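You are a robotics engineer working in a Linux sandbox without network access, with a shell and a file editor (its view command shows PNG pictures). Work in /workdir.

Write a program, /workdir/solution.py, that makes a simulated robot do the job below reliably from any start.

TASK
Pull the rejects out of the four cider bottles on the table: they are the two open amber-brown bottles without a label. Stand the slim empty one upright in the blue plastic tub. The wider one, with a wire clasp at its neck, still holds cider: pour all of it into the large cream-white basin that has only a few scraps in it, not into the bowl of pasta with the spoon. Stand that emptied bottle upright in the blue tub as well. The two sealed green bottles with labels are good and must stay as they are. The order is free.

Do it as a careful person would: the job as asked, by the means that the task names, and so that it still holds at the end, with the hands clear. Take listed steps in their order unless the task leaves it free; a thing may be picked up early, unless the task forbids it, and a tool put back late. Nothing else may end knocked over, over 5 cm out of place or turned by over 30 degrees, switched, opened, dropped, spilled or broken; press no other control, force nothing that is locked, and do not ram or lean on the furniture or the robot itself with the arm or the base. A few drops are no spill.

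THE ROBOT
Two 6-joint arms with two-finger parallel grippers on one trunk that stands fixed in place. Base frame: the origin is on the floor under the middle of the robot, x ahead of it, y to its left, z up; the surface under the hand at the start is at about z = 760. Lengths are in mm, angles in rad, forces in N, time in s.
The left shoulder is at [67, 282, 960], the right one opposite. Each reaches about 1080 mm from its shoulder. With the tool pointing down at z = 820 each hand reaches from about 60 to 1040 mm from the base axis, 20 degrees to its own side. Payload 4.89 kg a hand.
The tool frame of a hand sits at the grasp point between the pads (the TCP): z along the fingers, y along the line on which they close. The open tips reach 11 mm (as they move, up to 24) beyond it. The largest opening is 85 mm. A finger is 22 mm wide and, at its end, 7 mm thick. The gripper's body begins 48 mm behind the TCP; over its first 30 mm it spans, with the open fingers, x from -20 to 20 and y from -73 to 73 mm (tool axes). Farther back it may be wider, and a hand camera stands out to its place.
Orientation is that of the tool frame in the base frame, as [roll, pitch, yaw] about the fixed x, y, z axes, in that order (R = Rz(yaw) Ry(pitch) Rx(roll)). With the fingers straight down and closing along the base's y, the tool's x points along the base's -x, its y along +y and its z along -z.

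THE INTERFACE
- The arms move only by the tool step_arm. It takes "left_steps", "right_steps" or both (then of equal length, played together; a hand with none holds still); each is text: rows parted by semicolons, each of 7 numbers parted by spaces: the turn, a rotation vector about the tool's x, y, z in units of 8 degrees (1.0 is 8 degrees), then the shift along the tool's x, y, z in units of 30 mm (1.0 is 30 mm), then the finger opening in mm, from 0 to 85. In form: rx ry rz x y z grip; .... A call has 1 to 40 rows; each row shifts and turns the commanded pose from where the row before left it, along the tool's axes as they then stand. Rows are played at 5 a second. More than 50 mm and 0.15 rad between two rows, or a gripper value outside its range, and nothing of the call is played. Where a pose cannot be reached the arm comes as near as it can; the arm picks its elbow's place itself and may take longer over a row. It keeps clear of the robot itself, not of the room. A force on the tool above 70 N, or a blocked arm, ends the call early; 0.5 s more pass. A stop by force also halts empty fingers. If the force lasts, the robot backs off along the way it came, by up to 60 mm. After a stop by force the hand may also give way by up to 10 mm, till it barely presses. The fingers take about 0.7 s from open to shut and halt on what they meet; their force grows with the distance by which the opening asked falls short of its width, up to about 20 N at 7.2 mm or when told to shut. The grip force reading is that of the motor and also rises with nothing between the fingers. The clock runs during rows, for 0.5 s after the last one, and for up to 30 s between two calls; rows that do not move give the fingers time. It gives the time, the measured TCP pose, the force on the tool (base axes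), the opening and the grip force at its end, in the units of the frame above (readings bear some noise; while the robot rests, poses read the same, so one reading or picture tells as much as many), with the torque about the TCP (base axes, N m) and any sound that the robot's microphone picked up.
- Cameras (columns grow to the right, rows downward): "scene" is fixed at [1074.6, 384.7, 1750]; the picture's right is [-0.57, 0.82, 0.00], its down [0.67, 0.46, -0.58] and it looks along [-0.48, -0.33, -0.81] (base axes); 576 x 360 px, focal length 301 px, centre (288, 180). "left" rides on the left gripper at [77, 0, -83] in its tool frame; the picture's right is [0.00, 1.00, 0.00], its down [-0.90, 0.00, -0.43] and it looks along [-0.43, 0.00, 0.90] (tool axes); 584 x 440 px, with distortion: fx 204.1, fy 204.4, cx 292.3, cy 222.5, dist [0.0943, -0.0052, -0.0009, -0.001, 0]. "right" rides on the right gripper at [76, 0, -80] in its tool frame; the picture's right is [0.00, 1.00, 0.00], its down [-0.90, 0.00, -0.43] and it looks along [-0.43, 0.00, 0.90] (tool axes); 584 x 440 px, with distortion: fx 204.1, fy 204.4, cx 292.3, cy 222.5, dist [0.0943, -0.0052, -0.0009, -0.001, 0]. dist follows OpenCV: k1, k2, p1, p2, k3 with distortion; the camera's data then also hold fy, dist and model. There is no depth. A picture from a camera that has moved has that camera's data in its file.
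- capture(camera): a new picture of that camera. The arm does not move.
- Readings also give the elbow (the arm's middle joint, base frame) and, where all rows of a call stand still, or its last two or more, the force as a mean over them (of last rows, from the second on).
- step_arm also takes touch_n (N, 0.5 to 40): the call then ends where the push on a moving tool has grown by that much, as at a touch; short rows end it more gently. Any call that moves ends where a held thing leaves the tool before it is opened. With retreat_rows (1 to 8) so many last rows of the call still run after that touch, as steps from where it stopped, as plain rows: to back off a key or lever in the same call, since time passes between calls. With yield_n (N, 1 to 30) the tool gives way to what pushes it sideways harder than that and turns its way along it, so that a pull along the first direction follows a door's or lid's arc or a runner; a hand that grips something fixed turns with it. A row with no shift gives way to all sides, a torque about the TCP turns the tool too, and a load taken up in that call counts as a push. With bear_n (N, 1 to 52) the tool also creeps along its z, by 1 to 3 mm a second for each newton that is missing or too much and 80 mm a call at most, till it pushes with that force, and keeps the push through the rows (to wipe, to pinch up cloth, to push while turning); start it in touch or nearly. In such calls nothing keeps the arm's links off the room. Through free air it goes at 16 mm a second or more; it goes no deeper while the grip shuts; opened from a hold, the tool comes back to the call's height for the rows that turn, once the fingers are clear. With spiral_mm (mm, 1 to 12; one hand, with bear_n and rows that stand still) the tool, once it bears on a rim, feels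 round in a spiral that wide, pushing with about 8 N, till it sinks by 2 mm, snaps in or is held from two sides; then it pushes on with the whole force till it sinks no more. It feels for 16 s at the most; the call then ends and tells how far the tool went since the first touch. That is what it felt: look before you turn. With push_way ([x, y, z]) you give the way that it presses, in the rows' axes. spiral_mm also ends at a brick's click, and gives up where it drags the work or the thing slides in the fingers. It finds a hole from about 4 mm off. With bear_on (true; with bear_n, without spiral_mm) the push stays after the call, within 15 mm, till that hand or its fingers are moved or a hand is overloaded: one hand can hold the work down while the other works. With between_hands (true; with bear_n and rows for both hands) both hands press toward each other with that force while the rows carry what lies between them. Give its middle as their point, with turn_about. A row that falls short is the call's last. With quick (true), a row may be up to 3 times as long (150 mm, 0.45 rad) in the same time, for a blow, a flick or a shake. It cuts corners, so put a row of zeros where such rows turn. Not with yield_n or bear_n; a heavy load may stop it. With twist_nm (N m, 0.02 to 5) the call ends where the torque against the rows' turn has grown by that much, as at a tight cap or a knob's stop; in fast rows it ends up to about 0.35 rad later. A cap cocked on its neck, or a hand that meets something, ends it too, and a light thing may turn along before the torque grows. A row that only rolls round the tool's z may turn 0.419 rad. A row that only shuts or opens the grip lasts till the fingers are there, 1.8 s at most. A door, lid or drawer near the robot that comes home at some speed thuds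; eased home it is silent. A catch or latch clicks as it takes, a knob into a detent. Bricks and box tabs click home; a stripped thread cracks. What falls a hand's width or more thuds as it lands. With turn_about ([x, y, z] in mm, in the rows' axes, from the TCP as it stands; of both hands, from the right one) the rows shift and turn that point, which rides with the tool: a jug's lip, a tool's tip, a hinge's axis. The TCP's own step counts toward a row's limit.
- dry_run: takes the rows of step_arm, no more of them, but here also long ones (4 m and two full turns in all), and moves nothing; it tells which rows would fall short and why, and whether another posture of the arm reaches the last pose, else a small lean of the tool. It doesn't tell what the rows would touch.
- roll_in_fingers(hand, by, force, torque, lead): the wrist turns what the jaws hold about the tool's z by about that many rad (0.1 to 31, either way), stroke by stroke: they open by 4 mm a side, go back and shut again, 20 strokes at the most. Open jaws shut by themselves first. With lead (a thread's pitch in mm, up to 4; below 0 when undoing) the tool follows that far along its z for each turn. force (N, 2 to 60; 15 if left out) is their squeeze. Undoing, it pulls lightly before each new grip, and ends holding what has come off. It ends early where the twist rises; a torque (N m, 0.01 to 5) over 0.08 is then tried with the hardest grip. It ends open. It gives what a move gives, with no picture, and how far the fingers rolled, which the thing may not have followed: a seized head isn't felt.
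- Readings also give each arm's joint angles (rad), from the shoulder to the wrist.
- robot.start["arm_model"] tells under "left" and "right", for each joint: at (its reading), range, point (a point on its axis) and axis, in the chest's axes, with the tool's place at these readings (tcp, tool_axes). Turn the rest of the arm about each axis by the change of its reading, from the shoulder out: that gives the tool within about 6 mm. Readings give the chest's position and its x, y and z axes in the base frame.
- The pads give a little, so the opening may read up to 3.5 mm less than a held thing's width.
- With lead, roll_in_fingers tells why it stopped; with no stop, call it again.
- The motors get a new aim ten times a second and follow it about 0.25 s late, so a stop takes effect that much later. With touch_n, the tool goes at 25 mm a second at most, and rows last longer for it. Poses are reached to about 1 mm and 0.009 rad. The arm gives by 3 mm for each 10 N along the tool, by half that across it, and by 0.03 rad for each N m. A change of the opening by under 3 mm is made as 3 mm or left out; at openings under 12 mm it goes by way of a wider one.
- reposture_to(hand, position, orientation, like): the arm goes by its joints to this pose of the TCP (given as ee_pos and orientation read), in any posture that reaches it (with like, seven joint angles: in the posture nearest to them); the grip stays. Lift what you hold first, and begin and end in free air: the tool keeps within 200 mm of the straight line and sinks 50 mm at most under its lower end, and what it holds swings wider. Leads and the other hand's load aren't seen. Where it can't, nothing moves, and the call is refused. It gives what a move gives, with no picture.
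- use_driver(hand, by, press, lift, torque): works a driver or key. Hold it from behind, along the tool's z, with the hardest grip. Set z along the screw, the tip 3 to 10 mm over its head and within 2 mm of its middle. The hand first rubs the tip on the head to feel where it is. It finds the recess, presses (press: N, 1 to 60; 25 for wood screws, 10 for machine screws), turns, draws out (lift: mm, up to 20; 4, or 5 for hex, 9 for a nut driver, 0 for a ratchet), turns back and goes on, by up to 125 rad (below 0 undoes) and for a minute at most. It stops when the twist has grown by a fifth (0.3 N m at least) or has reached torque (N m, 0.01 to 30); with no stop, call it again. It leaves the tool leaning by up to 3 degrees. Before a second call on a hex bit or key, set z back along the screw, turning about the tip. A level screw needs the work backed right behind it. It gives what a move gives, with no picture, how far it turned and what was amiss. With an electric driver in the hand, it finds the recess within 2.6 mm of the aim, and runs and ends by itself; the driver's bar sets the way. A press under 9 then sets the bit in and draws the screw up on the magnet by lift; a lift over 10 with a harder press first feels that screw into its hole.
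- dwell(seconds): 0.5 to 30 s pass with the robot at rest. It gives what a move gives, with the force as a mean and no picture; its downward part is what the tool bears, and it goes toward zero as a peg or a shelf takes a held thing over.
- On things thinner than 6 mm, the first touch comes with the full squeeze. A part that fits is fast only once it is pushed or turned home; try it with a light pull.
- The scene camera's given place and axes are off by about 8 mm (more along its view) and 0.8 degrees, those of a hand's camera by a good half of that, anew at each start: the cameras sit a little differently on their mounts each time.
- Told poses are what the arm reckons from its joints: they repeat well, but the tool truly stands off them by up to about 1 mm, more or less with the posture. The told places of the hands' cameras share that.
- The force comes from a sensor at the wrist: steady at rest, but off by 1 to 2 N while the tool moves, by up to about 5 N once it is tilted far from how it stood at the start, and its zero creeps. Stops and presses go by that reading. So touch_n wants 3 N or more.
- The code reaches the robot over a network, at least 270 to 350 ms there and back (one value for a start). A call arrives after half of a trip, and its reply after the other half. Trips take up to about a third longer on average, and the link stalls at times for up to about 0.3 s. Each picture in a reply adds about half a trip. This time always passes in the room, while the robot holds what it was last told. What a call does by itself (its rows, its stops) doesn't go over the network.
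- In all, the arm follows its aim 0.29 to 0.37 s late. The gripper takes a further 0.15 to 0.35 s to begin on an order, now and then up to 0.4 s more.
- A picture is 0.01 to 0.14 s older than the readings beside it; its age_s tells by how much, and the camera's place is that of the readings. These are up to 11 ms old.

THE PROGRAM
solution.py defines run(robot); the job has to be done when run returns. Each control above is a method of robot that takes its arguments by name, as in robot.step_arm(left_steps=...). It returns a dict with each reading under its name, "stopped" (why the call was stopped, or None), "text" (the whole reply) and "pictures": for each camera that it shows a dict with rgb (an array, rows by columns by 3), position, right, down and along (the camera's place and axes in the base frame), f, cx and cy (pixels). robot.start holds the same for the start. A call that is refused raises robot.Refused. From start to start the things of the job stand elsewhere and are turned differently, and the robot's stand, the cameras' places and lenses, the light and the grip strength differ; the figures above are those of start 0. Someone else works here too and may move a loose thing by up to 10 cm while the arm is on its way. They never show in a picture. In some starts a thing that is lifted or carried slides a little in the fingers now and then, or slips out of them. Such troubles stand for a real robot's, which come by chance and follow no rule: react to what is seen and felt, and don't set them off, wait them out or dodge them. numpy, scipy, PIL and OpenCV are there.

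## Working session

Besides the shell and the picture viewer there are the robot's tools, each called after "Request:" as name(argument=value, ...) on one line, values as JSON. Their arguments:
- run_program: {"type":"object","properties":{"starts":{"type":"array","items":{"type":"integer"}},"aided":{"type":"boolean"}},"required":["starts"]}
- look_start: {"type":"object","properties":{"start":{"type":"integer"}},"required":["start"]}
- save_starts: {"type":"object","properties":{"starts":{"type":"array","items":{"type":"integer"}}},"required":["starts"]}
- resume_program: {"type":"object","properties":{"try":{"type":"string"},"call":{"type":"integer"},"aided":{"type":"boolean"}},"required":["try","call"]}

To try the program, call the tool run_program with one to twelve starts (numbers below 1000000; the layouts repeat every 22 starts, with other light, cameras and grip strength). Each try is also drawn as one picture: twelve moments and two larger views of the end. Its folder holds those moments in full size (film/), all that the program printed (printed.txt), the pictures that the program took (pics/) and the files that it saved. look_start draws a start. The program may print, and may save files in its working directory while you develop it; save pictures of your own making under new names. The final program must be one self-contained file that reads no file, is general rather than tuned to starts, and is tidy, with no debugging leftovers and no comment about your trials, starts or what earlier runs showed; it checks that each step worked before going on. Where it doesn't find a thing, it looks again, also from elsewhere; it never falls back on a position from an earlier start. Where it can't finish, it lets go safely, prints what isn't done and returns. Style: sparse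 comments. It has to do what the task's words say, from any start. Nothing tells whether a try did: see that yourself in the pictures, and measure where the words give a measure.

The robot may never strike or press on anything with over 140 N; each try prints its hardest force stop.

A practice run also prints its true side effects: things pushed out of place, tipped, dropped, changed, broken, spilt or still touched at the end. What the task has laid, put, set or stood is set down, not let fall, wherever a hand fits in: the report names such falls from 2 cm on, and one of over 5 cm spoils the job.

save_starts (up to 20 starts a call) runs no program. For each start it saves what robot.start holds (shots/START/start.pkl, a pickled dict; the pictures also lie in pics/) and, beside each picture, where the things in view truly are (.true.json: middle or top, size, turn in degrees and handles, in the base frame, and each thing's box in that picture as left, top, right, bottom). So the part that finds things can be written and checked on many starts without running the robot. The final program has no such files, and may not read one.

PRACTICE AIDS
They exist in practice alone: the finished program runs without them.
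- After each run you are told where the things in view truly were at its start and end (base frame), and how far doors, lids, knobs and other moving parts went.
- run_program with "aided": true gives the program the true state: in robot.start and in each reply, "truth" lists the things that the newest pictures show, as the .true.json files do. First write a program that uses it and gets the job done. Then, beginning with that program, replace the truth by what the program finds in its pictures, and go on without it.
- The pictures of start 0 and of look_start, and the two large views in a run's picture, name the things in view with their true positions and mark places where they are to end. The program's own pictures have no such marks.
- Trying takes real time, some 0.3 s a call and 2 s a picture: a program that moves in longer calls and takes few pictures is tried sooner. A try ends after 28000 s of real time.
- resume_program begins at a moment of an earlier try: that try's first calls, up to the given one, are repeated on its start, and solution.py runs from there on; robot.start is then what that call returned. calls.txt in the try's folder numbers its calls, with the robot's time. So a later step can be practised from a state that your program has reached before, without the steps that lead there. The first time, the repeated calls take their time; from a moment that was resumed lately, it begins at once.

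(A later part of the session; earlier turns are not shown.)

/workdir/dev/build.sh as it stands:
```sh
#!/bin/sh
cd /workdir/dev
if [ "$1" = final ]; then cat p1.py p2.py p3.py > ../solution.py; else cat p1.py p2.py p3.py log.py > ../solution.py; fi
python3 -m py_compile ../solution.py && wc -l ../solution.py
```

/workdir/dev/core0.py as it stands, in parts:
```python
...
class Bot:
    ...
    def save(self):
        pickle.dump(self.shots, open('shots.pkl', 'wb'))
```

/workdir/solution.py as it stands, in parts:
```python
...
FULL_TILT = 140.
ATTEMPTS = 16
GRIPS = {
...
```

View /workdir/runs/030_start70/film.png

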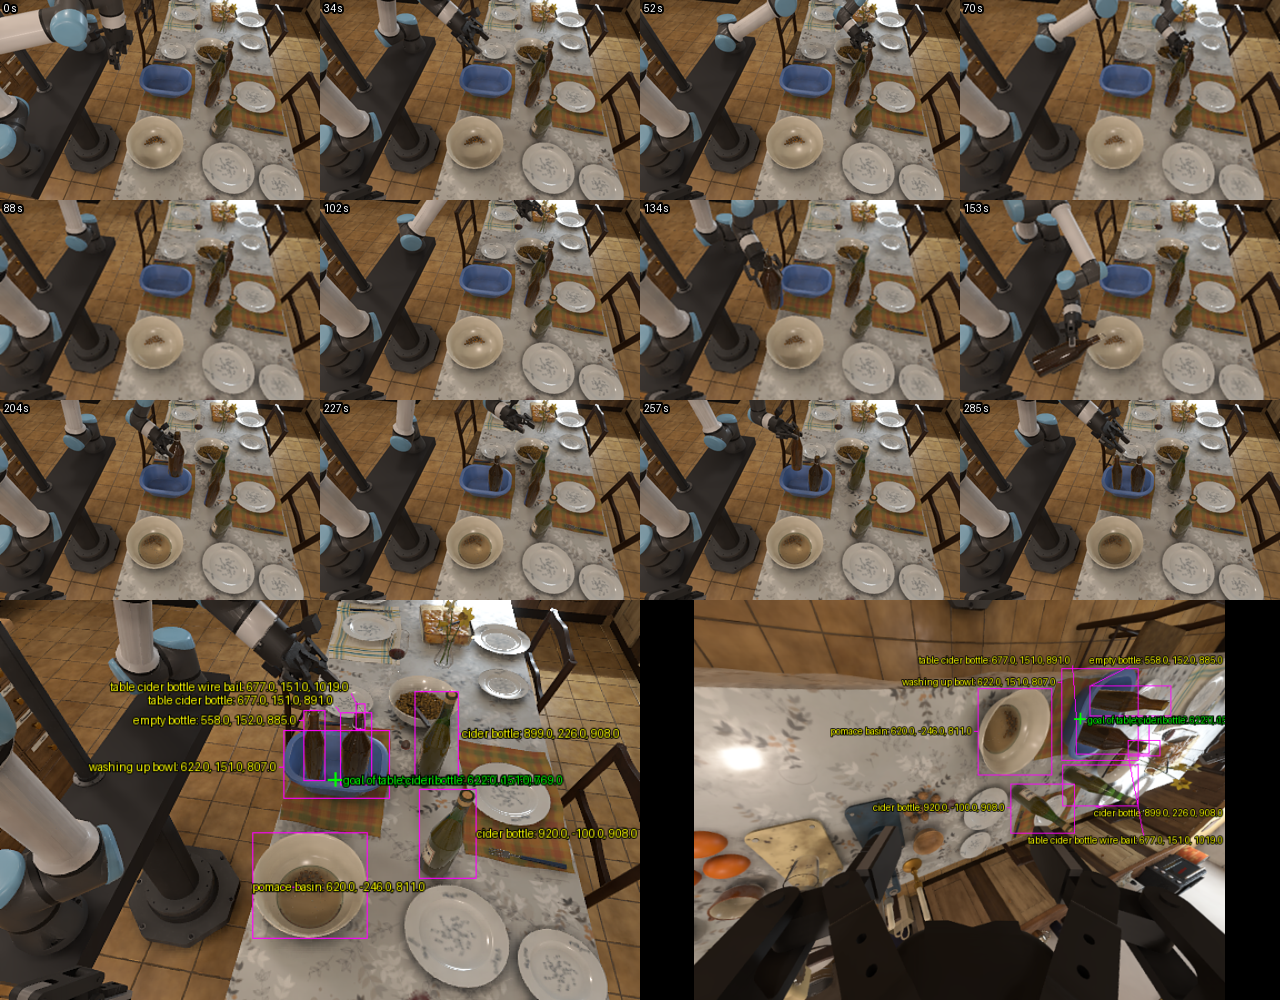

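```bash
cd /workdir; ls runs/030_start70 runs/030_start70/film; cat runs/030_start76/calls.txt | awk '{print $1,$2,$4}' | tr '\n' ';' | cut -c1-2000
```

```text
runs/030_start70:
calls.txt
film
film.png
pics
printed.txt
solution.py

runs/030_start70/film:
00_0s.png
01_34s.png
02_52s.png
03_70s.png
04_88s.png
05_102s.png
06_134s.png
07_153s.png
08_204s.png
09_227s.png
10_257s.png
11_285s.png
1 2.7 step_arm;2 3.0 capture;3 7.4 step_arm;4 7.8 capture;5 12.7 reposture_to;6 13.0 capture;7 16.3 step_arm;8 16.7 capture;9 37.9 capture;10 48.0 step_arm;11 48.3 capture;12 48.9 capture;13 49.4 capture;14 51.8 step_arm;15 52.2 capture;16 52.7 capture;17 53.3 capture;18 55.8 step_arm;19 56.2 capture;20 56.8 capture;21 57.3 capture;22 58.8 step_arm;23 64.0 step_arm;24 66.5 step_arm;25 69.7 step_arm;26 70.0 capture;27 83.0 step_arm;28 86.5 step_arm;29 86.9 capture;30 87.5 capture;31 89.1 dwell;32 93.2 step_arm;33 93.5 capture;34 94.1 capture;35 103.3 step_arm;36 112.3 step_arm;37 115.2 dwell;38 117.6 dwell;39 119.9 dwell;40 127.9 step_arm;41 129.4 dwell;42 150.7 step_arm;43 151.1 capture;44 151.6 capture;45 161.8 step_arm;46 163.4 step_arm;47 165.9 step_arm;48 168.1 step_arm;49 186.8 step_arm;50 191.1 reposture_to;51 195.4 reposture_to;52 200.0 step_arm;53 200.3 capture;54 200.8 capture;55 201.4 capture;56 203.9 step_arm;57 204.2 capture;58 204.8 capture;59 205.3 capture;60 207.6 step_arm;61 208.0 capture;62 208.5 capture;63 209.0 capture;64 210.5 step_arm;65 215.7 step_arm;66 217.7 step_arm;67 220.7 step_arm;68 221.1 capture;69 227.9 step_arm;70 228.2 capture;71 228.8 capture;72 239.3 step_arm;73 241.3 step_arm;74 243.7 step_arm;75 245.9 step_arm;76 251.4 step_arm;77 251.7 capture;78 252.2 capture;79 252.8 capture;80 256.8 step_arm;81 257.1 capture;
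```

```bash
cd /workdir; cat > dev/ends.py <<'E'
import sys,glob
from PIL import Image, ImageDraw
fs=sorted(glob.glob(f'/workdir/runs/{sys.argv[1]}_start*'))
W,H=420,360
sh=Image.new('RGB',(W*4,H*((len(fs)+3)//4)))
for i,d in enumerate(fs):
    im=Image.open(sorted(glob.glob(d+'/film/*.png'))[-1]).convert('RGB'); w,h=im.size
    im=im.crop((int(w*.25),0,int(w*.95),h)).resize((W,H)); ImageDraw.Draw(im).text((4,4),d.split('_')[-1],fill=(255,255,0))
    sh.paste(im,(W*(i%4),H*(i//4)))
sh.save(f'/workdir/pics/ends_{sys.argv[1]}.png')
E
python3 dev/ends.py 030
```

```text
(no output)
```

View /workdir/pics/ends_030.png

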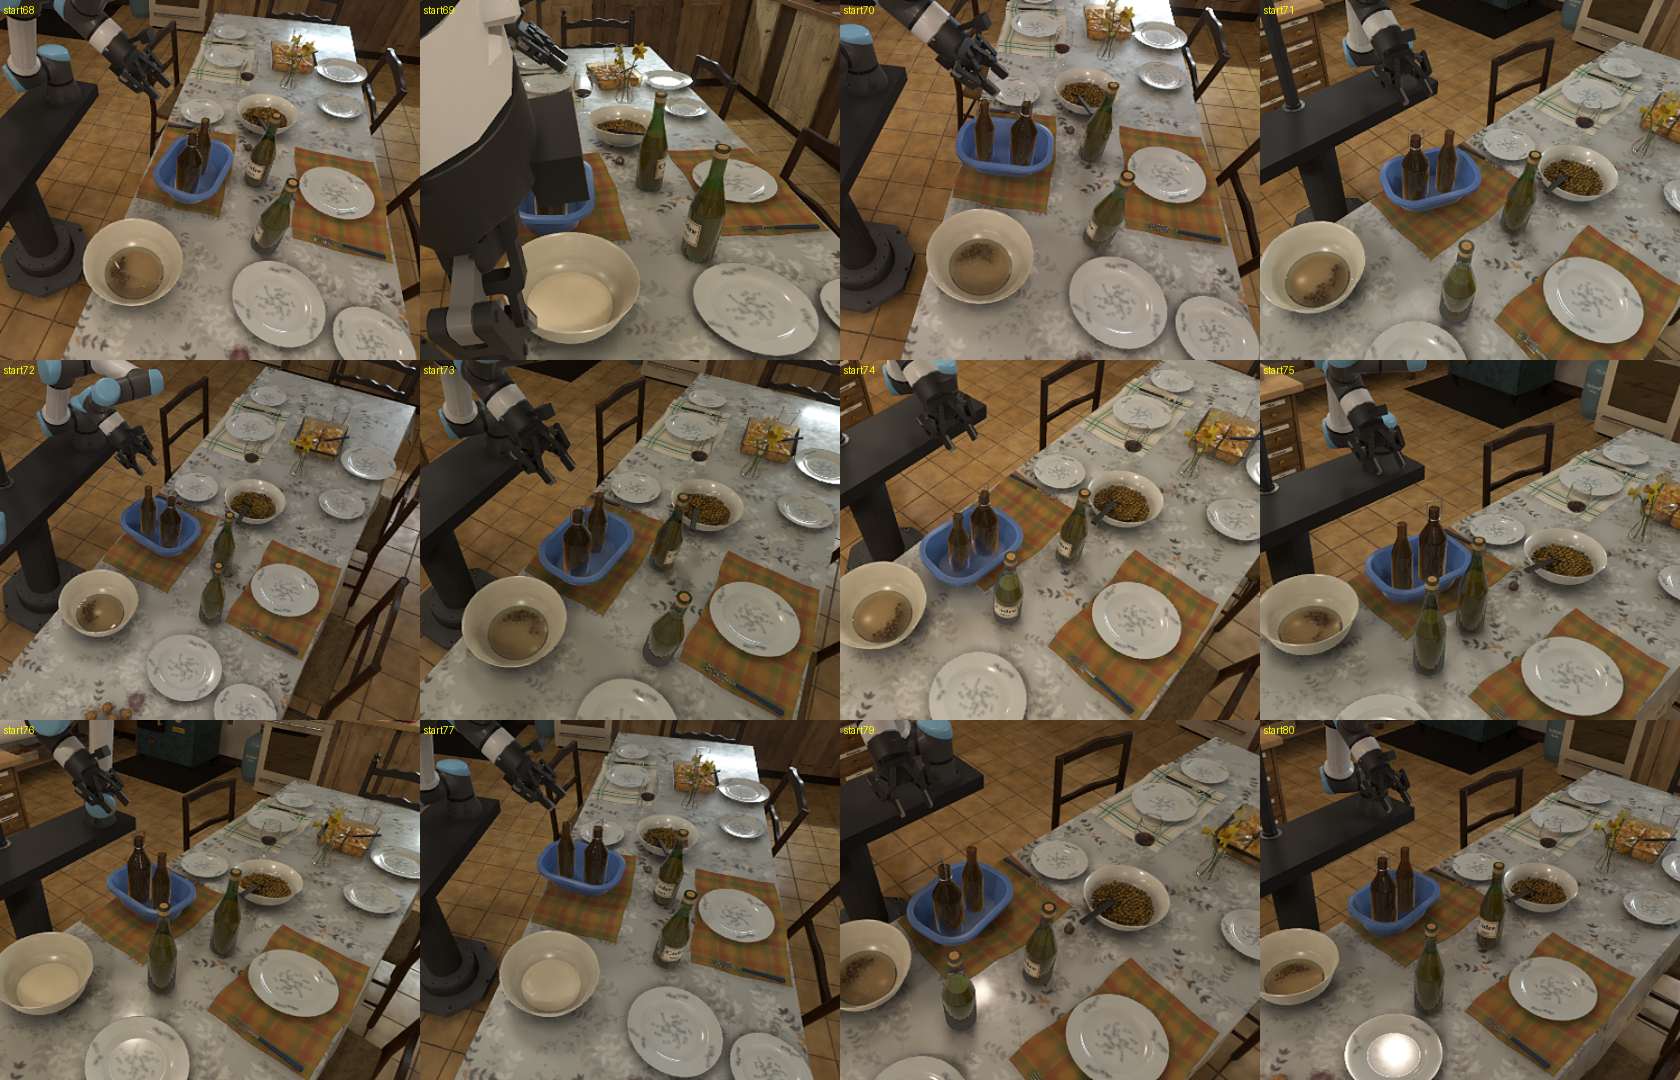

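View /workdir/runs/030_start76/film.png

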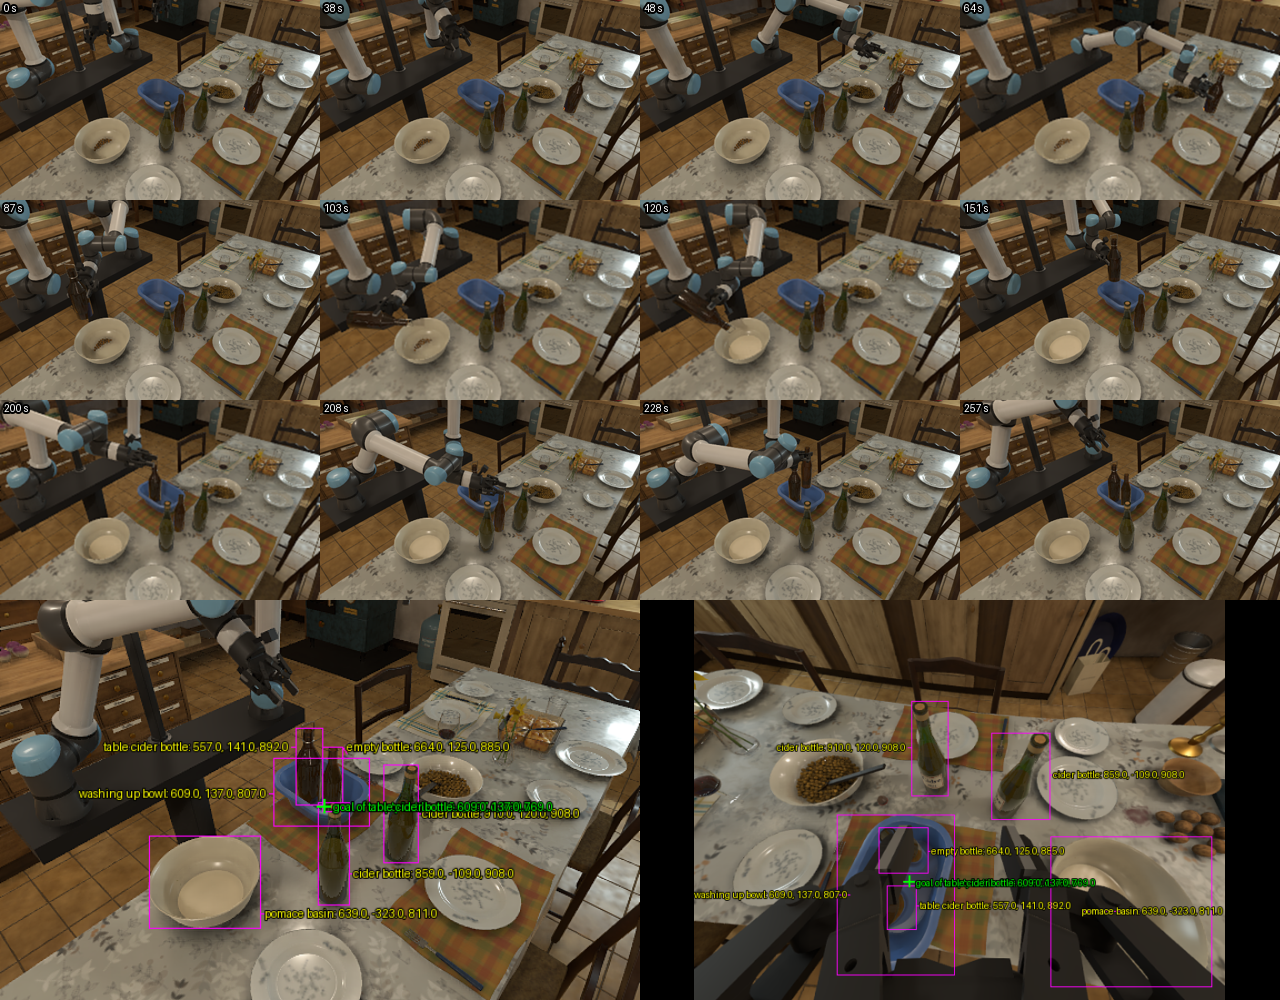

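Request:
run_program(starts=[78,81,82,83,84,85,86,87,88,89,90,91], aided=false)

```text
start 78: the program ran to its end; ended at 610 s after 206 calls; force stops 0; side effects: none; picture: runs/031_start78/film.png
truly, at the start (base frame, mm): empty bottle middle [912.0, -38.0, 879.0], turned 175.0 degrees; washing up bowl middle [676.0, -15.0, 807.0], turned -4.0 degrees; table cider bottle middle [994.0, 238.0, 885.0], turned -90.0 degrees; pomace basin middle [678.0, -411.0, 811.0], turned 11.0 degrees; cider bottle middle [936.0, 77.0, 908.0], turned -28.0 degrees; cider bottle middle [932.0, -163.0, 908.0], turned -179.0 degrees
truly, at the end (base frame, mm): empty bottle middle [912.0, -38.0, 879.0], turned 175.0 degrees; washing up bowl middle [677.0, -14.0, 807.0], turned -4.0 degrees; table cider bottle middle [722.0, -13.0, 892.0], turned -140.0 degrees; pomace basin middle [678.0, -411.0, 811.0], turned 11.0 degrees; cider bottle middle [936.0, 77.0, 908.0], turned -28.0 degrees; cider bottle middle [932.0, -163.0, 908.0], turned -179.0 degrees; table cider bottle wire bail middle [721.0, -14.0, 1020.0], turned to 0.0 degrees (shut 0.0, open 105.0)
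truly, parts that move: table cider bottle wire bail turns from 0 (shut) to 105 (open) degrees: 0 at the start, 0 to 0 on the way, 0 at the end
No longer where it was: green 1
Trying again: there is no room to take the slim bottle
Trying again: there is no room to take the slim bottle
Trying again: there is no room to take the slim bottle
Trying again: there is no room to take the slim bottle
Trying again: there is no room to take the slim bottle
Trying again: there is no room to take the slim bottle
Trying again: there is no room to take the slim bottle
Trying again: there is no room to take the slim bottle
Trying again: there is no room to take the slim bottle
Trying again: there is no room to take the slim bottle
Trying again: there is no room to take the slim bottle
Trying again: there is no room to take the slim bottle
Trying again: there is no room to take the slim bottle
Trying again: there is no room to take the slim bottle
Not done: stand the slim bottle in the tub

start 81: the program ran to its end; ended at 199 s after 78 calls; force stops 0; side effects: none; picture: runs/031_start81/film.png
truly, at the start (base frame, mm): empty bottle middle [852.0, 8.0, 879.0], turned 40.0 degrees; washing up bowl middle [651.0, 122.0, 807.0], turned 87.0 degrees; table cider bottle middle [944.0, 338.0, 885.0], turned -90.0 degrees; pomace basin middle [605.0, -187.0, 811.0], turned -2.0 degrees; cider bottle middle [831.0, 160.0, 908.0], turned 89.0 degrees; cider bottle middle [920.0, -100.0, 908.0], turned -90.0 degrees; table fork middle [591.0, 388.0, 768.0], turned -85.0 degrees; table cider bottle wire bail middle [944.0, 338.0, 1013.0], turned to 0.0 degrees (shut 0.0, open 105.0); side plate middle [614.0, 508.0, 770.0], turned 123.0 degrees
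truly, at the end (base frame, mm): empty bottle middle [652.0, 79.0, 885.0], turned 61.0 degrees; washing up bowl middle [651.0, 126.0, 807.0], turned 87.0 degrees; table cider bottle middle [654.0, 177.0, 891.0], turned -112.0 degrees; pomace basin middle [605.0, -187.0, 811.0], turned -2.0 degrees; cider bottle middle [831.0, 160.0, 908.0], turned 89.0 degrees; cider bottle middle [920.0, -100.0, 908.0], turned -90.0 degrees; table cider bottle wire bail middle [654.0, 177.0, 1019.0], turned to 0.0 degrees (shut 0.0, open 105.0)
truly, parts that move: table cider bottle wire bail turns from 0 (shut) to 105 (open) degrees: 0 at the start, 0 to 0 on the way, 0 at the end
Done.

start 82: the program ran to its end; ended at 259 s after 85 calls; force stops 0; side effects: none; picture: runs/031_start82/film.png
truly, at the start (base frame, mm): empty bottle middle [915.0, -51.0, 879.0], turned 164.0 degrees; washing up bowl middle [620.0, 10.0, 807.0], turned 168.0 degrees; table cider bottle middle [1077.0, 398.0, 885.0], turned -152.0 degrees; pomace basin middle [637.0, -447.0, 811.0], turned -176.0 degrees; cider bottle middle [867.0, 132.0, 908.0], turned 91.0 degrees; cider bottle middle [920.0, -200.0, 908.0], turned -90.0 degrees; table fork middle [591.0, 288.0, 768.0], turned -85.0 degrees; side plate middle [614.0, 408.0, 770.0], turned 123.0 degrees; check place mat middle [636.0, 84.0, 762.0], its own corners [[489.0, 312.0, 762.0], [493.0, -130.0, 762.0], [778.0, -135.0, 763.0], [775.0, 301.0, 762.0]], 100% lying open
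truly, at the end (base frame, mm): empty bottle middle [667.0, -9.0, 885.0], turned -153.0 degrees; washing up bowl middle [615.0, 11.0, 807.0], turned 168.0 degrees; table cider bottle middle [563.0, 17.0, 891.0], turned -164.0 degrees; pomace basin middle [637.0, -447.0, 811.0], turned -176.0 degrees; cider bottle middle [867.0, 132.0, 908.0], turned 91.0 degrees; cider bottle middle [920.0, -200.0, 908.0], turned -90.0 degrees; table cider bottle wire bail middle [563.0, 17.0, 1019.0], turned to 0.0 degrees (shut 0.0, open 105.0); check place mat middle [636.0, 84.0, 762.0], its own corners [[489.0, 312.0, 762.0], [493.0, -130.0, 762.0], [778.0, -135.0, 763.0], [775.0, 301.0, 762.0]], 100% lying open
truly, parts that move: table cider bottle wire bail turns from 0 (shut) to 105 (open) degrees: 0 at the start, 0 to 0 on the way, 0 at the end
No longer where it was: wide
Done.

start 83: the program ran to its end; ended at 231 s after 81 calls; force stops 0; side effects: none; picture: runs/031_start83/film.png
truly, at the start (base frame, mm): empty bottle middle [886.0, -13.0, 879.0], turned 146.0 degrees; washing up bowl middle [652.0, 96.0, 807.0], turned 6.0 degrees; table cider bottle middle [944.0, 288.0, 885.0], turned -90.0 degrees; pomace basin middle [633.0, -332.0, 811.0], turned 23.0 degrees; cider bottle middle [899.0, 110.0, 908.0], turned 46.0 degrees; cider bottle middle [860.0, -119.0, 908.0], turned 1.0 degrees; table cider bottle wire bail middle [944.0, 288.0, 1013.0], turned to 0.0 degrees (shut 0.0, open 105.0); table fork middle [591.0, 338.0, 768.0], turned -85.0 degrees; check place mat middle [636.0, 134.0, 762.0], its own corners [[489.0, 362.0, 762.0], [493.0, -80.0, 762.0], [779.0, -85.0, 763.0], [775.0, 352.0, 762.0]], 100% lying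 open; side plate middle [614.0, 458.0, 770.0], turned 123.0 degrees; serving spoon middle [860.0, 376.0, 825.0], turned 6.0 degrees; table cider bottle stopper middle [830.0, 280.0, 771.0], turned -90.0 degrees
truly, at the end (base frame, mm): empty bottle middle [601.0, 88.0, 885.0], turned -165.0 degrees; washing up bowl middle [656.0, 97.0, 807.0], turned 6.0 degrees; table cider bottle middle [706.0, 102.0, 891.0], turned -150.0 degrees; pomace basin middle [633.0, -332.0, 811.0], turned 23.0 degrees; cider bottle middle [899.0, 110.0, 908.0], turned 46.0 degrees; cider bottle middle [860.0, -119.0, 908.0], turned 1.0 degrees; table cider bottle wire bail middle [706.0, 102.0, 1019.0], turned to 0.0 degrees (shut 0.0, open 105.0)
truly, parts that move: table cider bottle wire bail turns from 0 (shut) to 105 (open) degrees: 0 at the start, 0 to 0 on the way, 0 at the end
Done.

start 84: the program ran to its end; ended at 361 s after 178 calls; force stops 0; side effects: none; picture: runs/031_start84/film.png
truly, at the start (base frame, mm): empty bottle middle [892.0, -14.0, 879.0], turned 42.0 degrees; washing up bowl middle [648.0, 52.0, 807.0], turned -80.0 degrees; table cider bottle middle [944.0, 238.0, 885.0], turned -90.0 degrees; pomace basin middle [658.0, -280.0, 811.0], turned -2.0 degrees; cider bottle middle [871.0, 109.0, 908.0], turned -137.0 degrees; cider bottle middle [870.0, -163.0, 908.0], turned -11.0 degrees; table fork middle [591.0, 288.0, 768.0], turned -85.0 degrees
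truly, at the end (base frame, mm): empty bottle middle [655.0, 2.0, 885.0], turned 81.0 degrees; washing up bowl middle [648.0, 55.0, 807.0], turned -81.0 degrees; table cider bottle middle [636.0, 106.0, 891.0], turned -128.0 degrees; pomace basin middle [658.0, -280.0, 811.0], turned -2.0 degrees; cider bottle middle [871.0, 109.0, 908.0], turned -137.0 degrees; cider bottle middle [870.0, -163.0, 908.0], turned -11.0 degrees; table cider bottle wire bail middle [636.0, 106.0, 1019.0], turned to 0.0 degrees (shut 0.0, open 105.0); check place mat middle [636.0, 84.0, 762.0], its own corners [[489.0, 312.0, 762.0], [493.0, -130.0, 762.0], [779.0, -135.0, 763.0], [775.0, 301.0, 762.0]], 100% lying open
truly, parts that move: table cider bottle wire bail turns from 0 (shut) to 105 (open) degrees: 0 at the start, 0 to 0 on the way, 0 at the end
Trying again: the slim bottle slid in the fingers
Trying again: the slim bottle slid in the fingers
Trying again: the slim bottle slid in the fingers
Done.

start 85: the program ran to its end; ended at 221 s after 80 calls; force stops 0; side effects: none; picture: runs/031_start85/film.png
truly, at the start (base frame, mm): empty bottle middle [929.0, -47.0, 879.0], turned 140.0 degrees; washing up bowl middle [746.0, 43.0, 808.0], turned 91.0 degrees; table cider bottle middle [994.0, 288.0, 885.0], turned -90.0 degrees; pomace basin middle [647.0, -413.0, 811.0], turned 150.0 degrees; cider bottle middle [952.0, 147.0, 908.0], turned -165.0 degrees; cider bottle middle [970.0, -150.0, 908.0], turned -90.0 degrees; table fork middle [643.0, 337.0, 768.0], turned -85.0 degrees; check place mat middle [691.0, 132.0, 762.0], its own corners [[543.0, 360.0, 762.0], [550.0, -83.0, 762.0], [836.0, -83.0, 763.0], [829.0, 349.0,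 762.0]], 100% lying open
truly, at the end (base frame, mm): empty bottle middle [747.0, 90.0, 885.0], turned 165.0 degrees; washing up bowl middle [747.0, 40.0, 807.0], turned 91.0 degrees; table cider bottle middle [748.0, -12.0, 891.0], turned -139.0 degrees; pomace basin middle [647.0, -413.0, 811.0], turned 150.0 degrees; cider bottle middle [952.0, 147.0, 908.0], turned -165.0 degrees; cider bottle middle [970.0, -150.0, 908.0], turned -90.0 degrees; table cider bottle wire bail middle [747.0, -12.0, 1019.0], turned to 0.0 degrees (shut 0.0, open 105.0)
truly, parts that move: table cider bottle wire bail turns from 0 (shut) to 105 (open) degrees: 0 at the start, 0 to 0 on the way, 0 at the end
Done.

start 86: the program ran to its end; ended at 213 s after 79 calls; force stops 0; side effects: none; picture: runs/031_start86/film.png
truly, at the start (base frame, mm): empty bottle middle [951.0, 26.0, 879.0], turned -69.0 degrees; washing up bowl middle [647.0, 132.0, 807.0], turned 84.0 degrees; table cider bottle middle [994.0, 288.0, 885.0], turned -90.0 degrees; pomace basin middle [650.0, -238.0, 811.0], turned 93.0 degrees; cider bottle middle [923.0, 172.0, 908.0], turned 180.0 degrees; cider bottle middle [920.0, -111.0, 908.0], turned -170.0 degrees
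truly, at the end (base frame, mm): empty bottle middle [652.0, 180.0, 885.0], turned -56.0 degrees; washing up bowl middle [647.0, 128.0, 807.0], turned 84.0 degrees; table cider bottle middle [641.0, 80.0, 891.0], turned -135.0 degrees; pomace basin middle [650.0, -238.0, 811.0], turned 93.0 degrees; cider bottle middle [923.0, 172.0, 908.0], turned 180.0 degrees; cider bottle middle [920.0, -111.0, 908.0], turned -170.0 degrees; table cider bottle wire bail middle [641.0, 80.0, 1019.0], turned to 0.0 degrees (shut 0.0, open 105.0)
truly, parts that move: table cider bottle wire bail turns from 0 (shut) to 105 (open) degrees: 0 at the start, 0 to 0 on the way, 0 at the end
Done.

start 87: the program ran to its end; ended at 224 s after 78 calls; force stops 0; side effects: none; picture: runs/031_start87/film.png
truly, at the start (base frame, mm): empty bottle middle [950.0, 14.0, 879.0], turned -103.0 degrees; washing up bowl middle [679.0, 57.0, 807.0], turned 7.0 degrees; table cider bottle middle [994.0, 338.0, 885.0], turned -90.0 degrees; pomace basin middle [662.0, -248.0, 811.0], turned 89.0 degrees; cider bottle middle [912.0, 186.0, 908.0], turned 116.0 degrees; cider bottle middle [970.0, -100.0, 908.0], turned -90.0 degrees
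truly, at the end (base frame, mm): empty bottle middle [627.0, 54.0, 885.0], turned -100.0 degrees; washing up bowl middle [687.0, 57.0, 807.0], turned 7.0 degrees; table cider bottle middle [734.0, 65.0, 891.0], turned -125.0 degrees; pomace basin middle [662.0, -248.0, 811.0], turned 89.0 degrees; cider bottle middle [912.0, 186.0, 908.0], turned 116.0 degrees; cider bottle middle [970.0, -100.0, 908.0], turned -90.0 degrees; table cider bottle wire bail middle [734.0, 65.0, 1019.0], turned to 0.0 degrees (shut 0.0, open 105.0)
truly, parts that move: table cider bottle wire bail turns from 0 (shut) to 105 (open) degrees: 0 at the start, 0 to 0 on the way, 0 at the end
Done.

start 88: the program ran to its end; ended at 207 s after 78 calls; force stops 0; side effects: none; picture: runs/031_start88/film.png
truly, at the start (base frame, mm): empty bottle middle [913.0, 71.0, 879.0], turned 111.0 degrees; washing up bowl middle [619.0, 110.0, 807.0], turned 61.0 degrees; table cider bottle middle [944.0, 338.0, 885.0], turned -90.0 degrees; pomace basin middle [588.0, -270.0, 811.0], turned 177.0 degrees; cider bottle middle [847.0, 201.0, 908.0], turned 77.0 degrees; cider bottle middle [846.0, -48.0, 908.0], turned 114.0 degrees; table cider bottle wire bail middle [944.0, 338.0, 1013.0], turned to 0.0 degrees (shut 0.0, open 105.0); check place mat middle [636.0, 184.0, 761.0], its own corners [[489.0, 413.0, 762.0], [491.0, -29.0, 762.0], [777.0, -39.0, 763.0], [775.0, 403.0, 762.0]], 100% lying open; table fork middle [591.0, 388.0, 768.0], turned -85.0 degrees; serving spoon middle [860.0, 426.0, 825.0], turned 6.0 degrees; table cider bottle stopper middle [830.0, 330.0, 771.0], turned -90.0 degrees; side plate middle [614.0, 508.0, 770.0], turned 123.0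 degrees
truly, at the end (base frame, mm): empty bottle middle [639.0, 154.0, 885.0], turned 94.0 degrees; washing up bowl middle [616.0, 106.0, 807.0], turned 61.0 degrees; table cider bottle middle [593.0, 63.0, 891.0], turned -131.0 degrees; pomace basin middle [588.0, -270.0, 811.0], turned 177.0 degrees; cider bottle middle [847.0, 201.0, 908.0], turned 77.0 degrees; cider bottle middle [846.0, -48.0, 908.0], turned 114.0 degrees; table cider bottle wire bail middle [593.0, 63.0, 1019.0], turned to 0.0 degrees (shut 0.0, open 105.0)
truly, parts that move: table cider bottle wire bail turns from 0 (shut) to 105 (open) degrees: 0 at the start, 0 to 0 on the way, 0 at the end
Done.

start 89: the program ran to its end; ended at 214 s after 78 calls; force stops 0; side effects: none; picture: runs/031_start89/film.png
truly, at the start (base frame, mm): empty bottle middle [896.0, -8.0, 879.0], turned 114.0 degrees; washing up bowl middle [609.0, 49.0, 808.0], turned -16.0 degrees; table cider bottle middle [944.0, 288.0, 885.0], turned -90.0 degrees; pomace basin middle [614.0, -297.0, 811.0], turned 0.0 degrees; cider bottle middle [857.0, 144.0, 908.0], turned 74.0 degrees; cider bottle middle [923.0, -115.0, 908.0], turned -85.0 degrees
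truly, at the end (base frame, mm): empty bottle middle [559.0, 63.0, 885.0], turned 122.0 degrees; washing up bowl middle [614.0, 48.0, 807.0], turned -16.0 degrees; table cider bottle middle [659.0, 36.0, 891.0], turned -115.0 degrees; pomace basin middle [614.0, -297.0, 811.0], turned 0.0 degrees; cider bottle middle [857.0, 144.0, 908.0], turned 74.0 degrees; cider bottle middle [923.0, -115.0, 908.0], turned -85.0 degrees; table cider bottle wire bail middle [659.0, 36.0, 1019.0], turned to 0.0 degrees (shut 0.0, open 105.0)
truly, parts that move: table cider bottle wire bail turns from 0 (shut) to 105 (open) degrees: 0 at the start, 0 to 0 on the way, 0 at the end
Done.

start 90: the program ran to its end; ended at 214 s after 78 calls; force stops 0; side effects: none; picture: runs/031_start90/film.png
truly, at the start (base frame, mm): empty bottle middle [901.0, -7.0, 879.0], turned -18.0 degrees; washing up bowl middle [709.0, 103.0, 807.0], turned 79.0 degrees; table cider bottle middle [994.0, 338.0, 885.0], turned -90.0 degrees; pomace basin middle [631.0, -304.0, 811.0], turned 8.0 degrees; cider bottle middle [919.0, 164.0, 908.0], turned -35.0 degrees; cider bottle middle [970.0, -100.0, 908.0], turned -90.0 degrees
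truly, at the end (base frame, mm): empty bottle middle [718.0, 151.0, 885.0], turned 3.0 degrees; washing up bowl middle [709.0, 98.0, 807.0], turned 79.0 degrees; table cider bottle middle [699.0, 50.0, 891.0], turned -120.0 degrees; pomace basin middle [631.0, -304.0, 811.0], turned 9.0 degrees; cider bottle middle [919.0, 164.0, 908.0], turned -35.0 degrees; cider bottle middle [970.0, -100.0, 908.0], turned -90.0 degrees; table cider bottle wire bail middle [699.0, 50.0, 1019.0], turned to 0.0 degrees (shut 0.0, open 105.0)
truly, parts that move: table cider bottle wire bail turns from 0 (shut) to 105 (open) degrees: 0 at the start, 0 to 0 on the way, 0 at the end
Done.

start 91: the program ran to its end; ended at 199 s after 78 calls; force stops 0; side effects: none; picture: runs/031_start91/film.png
truly, at the start (base frame, mm): empty bottle middle [866.0, -36.0, 879.0], turned -171.0 degrees; washing up bowl middle [594.0, 58.0, 807.0], turned 83.0 degrees; table cider bottle middle [944.0, 288.0, 885.0], turned -90.0 degrees; pomace basin middle [603.0, -283.0, 811.0], turned 171.0 degrees; cider bottle middle [884.0, 141.0, 908.0], turned 59.0 degrees; cider bottle middle [920.0, -150.0, 908.0], turned -90.0 degrees
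truly, at the end (base frame, mm): empty bottle middle [602.0, 110.0, 885.0], turned -172.0 degrees; washing up bowl middle [595.0, 53.0, 807.0], turned 83.0 degrees; table cider bottle middle [589.0, 7.0, 891.0], turned -115.0 degrees; pomace basin middle [603.0, -283.0, 811.0], turned 171.0 degrees; cider bottle middle [884.0, 141.0, 908.0], turned 59.0 degrees; cider bottle middle [920.0, -150.0, 908.0], turned -90.0 degrees; table cider bottle wire bail middle [589.0, 7.0, 1019.0], turned to 0.0 degrees (shut 0.0, open 105.0)
truly, parts that move: table cider bottle wire bail turns from 0 (shut) to 105 (open) degrees: 0 at the start, 0 to 0 on the way, 0 at the end
Done.
```

```bash
cd /workdir; sh dev/build.sh; sed -i 's/^ATTEMPTS = 16/ATTEMPTS = 4/' solution.py; cat dev/ld.py; ls runs/031_start78/pics | head -40
```

```text
1193 ../solution.py
import pickle
def shots(run): return pickle.load(open(f'/workdir/runs/{run}/shots.pkl','rb'))
def job_at(sh):
    j=Job.__new__(Job); j.reading=sh['reply']; j.mount=sh['mount']; j.fix=sh['fix']; j.opening=sh['opening']; j.hand=sh['hand']
    j.grip=sh['grip'] and Grip(**sh['grip']); j.things={k:Thing(*v) for k,v in sh['things'].items()}; j.picture=lambda cam: sh['pic']
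    return j
def view_at(sh): return job_at(sh).view(sh['cam'])
SHORT = {'table cider bottle': 'wide', 'empty bottle': 'slim', 'cider bottle': 'green', 'pomace basin': 'basin', 'washing up bowl': 'tub'}
def true_at(sh): return {SHORT[t['name']]:np.array(t['centre']) for t in sh['truth'] or [] if t['name'] in SHORT}
def draw(v,things=(),tint=None):
    im=v.picture['rgb'][:,:,::-1].copy() if tint is None else cv2.cvtColor((v.tints[tint]*255).astype(np.uint8),cv2.COLOR_GRAY2BGR)
    im[v.clear==0,2]=110
    for t in things:
        p,n,e=outline(t.kind,t.foot[None],np.array([t.yaw]),v.centre)
        for u in v.project(p[0][e[0]]): cv2.circle(im,tuple((u+.5).astype(int)),1,(0,255,255),-1)
    return im
000_left.json
000_left.png
000_right.json
000_right.png
000_scene.json
000_scene.png
002_right.json
002_right.png
005_right.json
005_right.png
008_left.json
008_left.png
010_left.json
010_left.png
011_scene.json
011_scene.png
014_scene.json
014_scene.png
015_right.json
015_right.png
016_left.json
016_left.png
018_scene.json
018_scene.png
019_right.json
019_right.png
020_left.json
020_left.png
022_scene.json
022_scene.png
023_right.json
023_right.png
024_left.json
024_left.png
031_left.json
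031_left.png
035_scene.json
035_scene.png
036_right.json
036_right.png
```

Request:
run_program(starts=[78], aided=true)

```text
start 78: the program ran to its end; ended at 214 s after 78 calls; force stops 0; side effects: none; picture: runs/032_start78/film.png
truly, at the start (base frame, mm): empty bottle middle [912.0, -38.0, 879.0], turned 175.0 degrees; washing up bowl middle [676.0, -15.0, 807.0], turned -4.0 degrees; table cider bottle middle [994.0, 238.0, 885.0], turned -90.0 degrees; pomace basin middle [678.0, -411.0, 811.0], turned 11.0 degrees; cider bottle middle [936.0, 77.0, 908.0], turned -28.0 degrees; cider bottle middle [932.0, -163.0, 908.0], turned -179.0 degrees
truly, at the end (base frame, mm): empty bottle middle [630.0, -7.0, 885.0], turned 166.0 degrees; washing up bowl middle [684.0, -15.0, 807.0], turned -4.0 degrees; table cider bottle middle [729.0, -14.0, 892.0], turned -136.0 degrees; pomace basin middle [678.0, -411.0, 811.0], turned 11.0 degrees; cider bottle middle [936.0, 77.0, 908.0], turned -28.0 degrees; cider bottle middle [932.0, -163.0, 908.0], turned -179.0 degrees; table cider bottle wire bail middle [727.0, -15.0, 1020.0], turned to 0.0 degrees (shut 0.0, open 105.0)
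truly, parts that move: table cider bottle wire bail turns from 0 (shut) to 105 (open) degrees: 0 at the start, 0 to 0 on the way, 0 at the end
Done.
real 795
```

```bash
cd /workdir; cp dev/final_030.py solution.py; head -75 runs/031_start78/calls.txt | awk '{print $1,$2,$4}' | tr '\n' ';'; echo; ls runs/031_start78/pics/*.png | xargs -n1 basename | head -50 | tr '\n' ' '; cat runs/031_start78/pics/016_left.json; cat runs/031_start78/pics/014_scene.json; grep -E "things|fits" runs/032_start78/log.txt | cut -c1-220
```

```text
1 2.5 step_arm;2 2.8 capture;3 7.0 step_arm;4 7.3 capture;5 12.2 reposture_to;6 12.5 capture;7 15.7 step_arm;8 16.0 capture;9 31.6 capture;10 40.0 step_arm;11 40.3 capture;12 40.8 capture;13 41.4 capture;14 43.8 step_arm;15 44.1 capture;16 44.6 capture;17 45.1 capture;18 47.2 step_arm;19 47.5 capture;20 48.0 capture;21 48.6 capture;22 50.0 step_arm;23 55.2 step_arm;24 57.7 step_arm;25 60.8 step_arm;26 61.2 capture;27 72.9 step_arm;28 75.7 step_arm;29 76.0 capture;30 76.5 capture;31 80.1 step_arm;32 80.4 capture;33 81.0 capture;34 82.6 dwell;35 86.6 step_arm;36 86.9 capture;37 87.5 capture;38 96.8 step_arm;39 105.8 step_arm;40 108.6 dwell;41 111.0 dwell;42 113.3 dwell;43 121.3 step_arm;44 122.7 dwell;45 158.7 step_arm;46 159.1 capture;47 159.6 capture;48 168.7 step_arm;49 171.1 step_arm;50 172.9 step_arm;51 175.3 step_arm;52 177.5 step_arm;53 191.8 step_arm;54 194.0 step_arm;55 194.3 capture;56 194.9 capture;57 195.4 capture;58 200.0 step_arm;59 200.4 capture;60 200.9 capture;61 201.4 capture;62 205.1 step_arm;63 205.4 capture;64 220.4 step_arm;65 221.6 step_arm;66 221.9 capture;67 222.5 capture;68 223.0 capture;69 226.8 step_arm;70 227.2 capture;71 227.7 capture;72 228.2 capture;73 232.1 step_arm;74 232.4 capture;75 248.1 step_arm;
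000_left.png 000_right.png 000_scene.png 002_right.png 005_right.png 008_left.png 010_left.png 011_scene.png 014_scene.png 015_right.png 016_left.png 018_scene.png 019_right.png 020_left.png 022_scene.png 023_right.png 024_left.png 031_left.png 035_scene.png 036_right.png 038_scene.png 039_right.png 043_scene.png 044_right.png 058_scene.png 059_right.png 069_scene.png 070_right.png 071_left.png 073_scene.png 074_right.png 075_left.png 077_left.png 081_scene.png 082_right.png 083_left.png 085_scene.png 086_right.png 087_left.png 089_left.png 093_scene.png 094_right.png 095_left.png 097_scene.png 098_right.png 099_left.png 101_left.png 105_scene.png 106_right.png 107_left.png {"position": [805.7, 238.8, 1198.9], "right": [0.0185, -0.9998, 0.0017], "down": [-0.7127, -0.0144, -0.7013], "along": [0.7012, 0.0118, -0.7128], "f": 204.1, "cx": 292.3, "cy": 222.5, "fy": 204.4, "dist": [0.0943, -0.0052, -0.0009, -0.001, 0], "model": "radial", "age_s": 0.014}{"position": [329.9, -873.3, 1499.7], "right": [0.8831, -0.4693, 0.0], "down": [-0.2704, -0.5088, -0.8173], "along": [0.3835, 0.7217, -0.5762], "f": 430.8, "cx": 288.0, "cy": 180.0, "age_s": 0.127}   things basin(682,-412 0.63) pasta(925,409 0.56) tub(679,-12,-5d 0.84) spoon(902,405,279d 0.46) green 1(940,81 0.42) green 2(938,-161 0.39) slim(920,-36 0.72) wide(1005,243 0.54)
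   fits ba 0.68 pa 0.30 tu 0.61 sp 0.26 gr 0.35 gr 0.37 sl 0.71 wi 0.41 | same ba 0.97 pa 1.00 tu 0.97 gr 0.99 gr 1.00 sl 1.00 wi 1.00
   fits ba 0.69 pa 0.26 tu 0.61 sp 0.21 gr 0.38 gr 0.34 sl 0.70 wi 0.42 | same ba 1.00 pa 1.00 tu 1.00 gr 0.99 gr 1.00 sl 1.00 wi 1.00
   fits ba 0.69 pa 0.24 tu 0.61 sp 0.13 gr 0.34 gr 0.35 sl 0.70 wi 0.30 | same ba 1.00 pa 1.00 tu 0.99 gr 0.99 gr 1.00 sl 1.00 wi 0.99
   fits ba 0.63 pa 0.34 tu 0.36 sp 0.08 gr 0.33 gr 0.34 sl 0.69 wi -0.02 | same ba 0.95 pa 0.99 tu 0.92 gr 0.37 gr 1.00 sl 1.00
   fits ba 0.63 pa 0.24 tu 0.46 sp 0.06 gr 0.33 gr 0.38 sl 0.71 wi -0.01 | same ba 0.95 pa 1.00 tu 1.00 gr 1.00 gr 1.00 sl 1.00
   fits ba 0.65 pa 0.07 tu 0.59 sp 0.02 gr 0.35 gr 0.36 sl 0.70 wi -0.02 | same ba 0.90 pa 0.98 tu 0.98 gr 1.00 gr 1.00 sl 1.00
   fits ba 0.58 pa 0.22 tu 0.56 sp 0.02 gr 0.32 gr 0.31 sl 0.75 wi 0.67 | same ba 1.00 pa 0.90 tu 0.94 gr 1.00 gr 1.00 sl 1.00 wi -0.11
   fits ba 0.63 pa 0.21 tu 0.56 sp 0.03 gr 0.29 gr 0.41 sl 0.71 wi 0.67 | same ba 1.00 pa 1.00 tu 1.00 gr 0.97 gr 1.00 sl 1.00 wi 1.00
   fits ba 0.68 pa 0.21 tu 0.56 sp 0.04 gr 0.15 gr 0.34 sl 0.42 wi 0.69 | same ba 1.00 pa 0.99 tu 0.99 gr 0.99 gr 1.00 sl 1.00 wi 1.00
   fits ba 0.60 pa 0.21 tu 0.51 sp 0.04 gr 0.36 gr 0.35 sl -0.00 wi 0.70 | same ba 1.00 pa 0.99 tu 0.95 gr 0.86 gr 1.00 wi 0.99
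   fits ba 0.59 pa 0.39 tu 0.44 sp 0.30 gr 0.32 gr 0.35 sl 0.73 wi 0.57 | same ba 1.00 pa 0.96 tu 0.78 gr 1.00 gr 1.00 sl 0.05 wi 0.91
   things basin(682,-412 0.63) pasta(925,409 0.56) tub(679,-12,-5d 0.84) spoon(902,405,279d 0.46) green 1(940,81 0.42) green 2(938,-161 0.39) slim(634,-3 0.71) wide(730,-12 0.74)xargs: basename: terminated by signal 13
```

View /workdir/runs/031_start78/film.png

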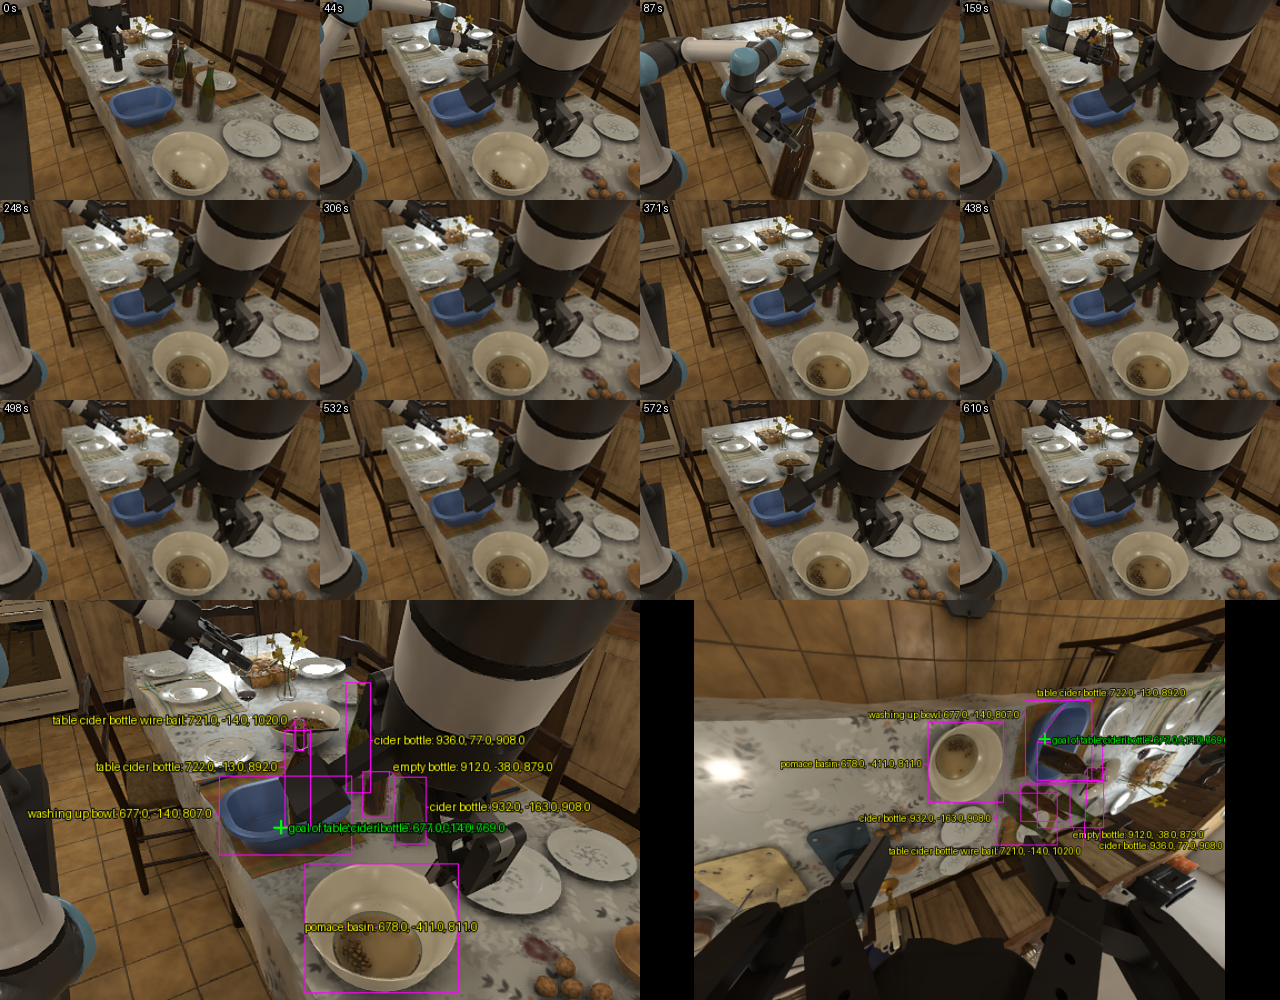

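Request:
save_starts(starts=[78])

```text
shots/78: start.pkl, pics/000_scene.true.json, pics/000_right.true.json, pics/000_left.true.json
```

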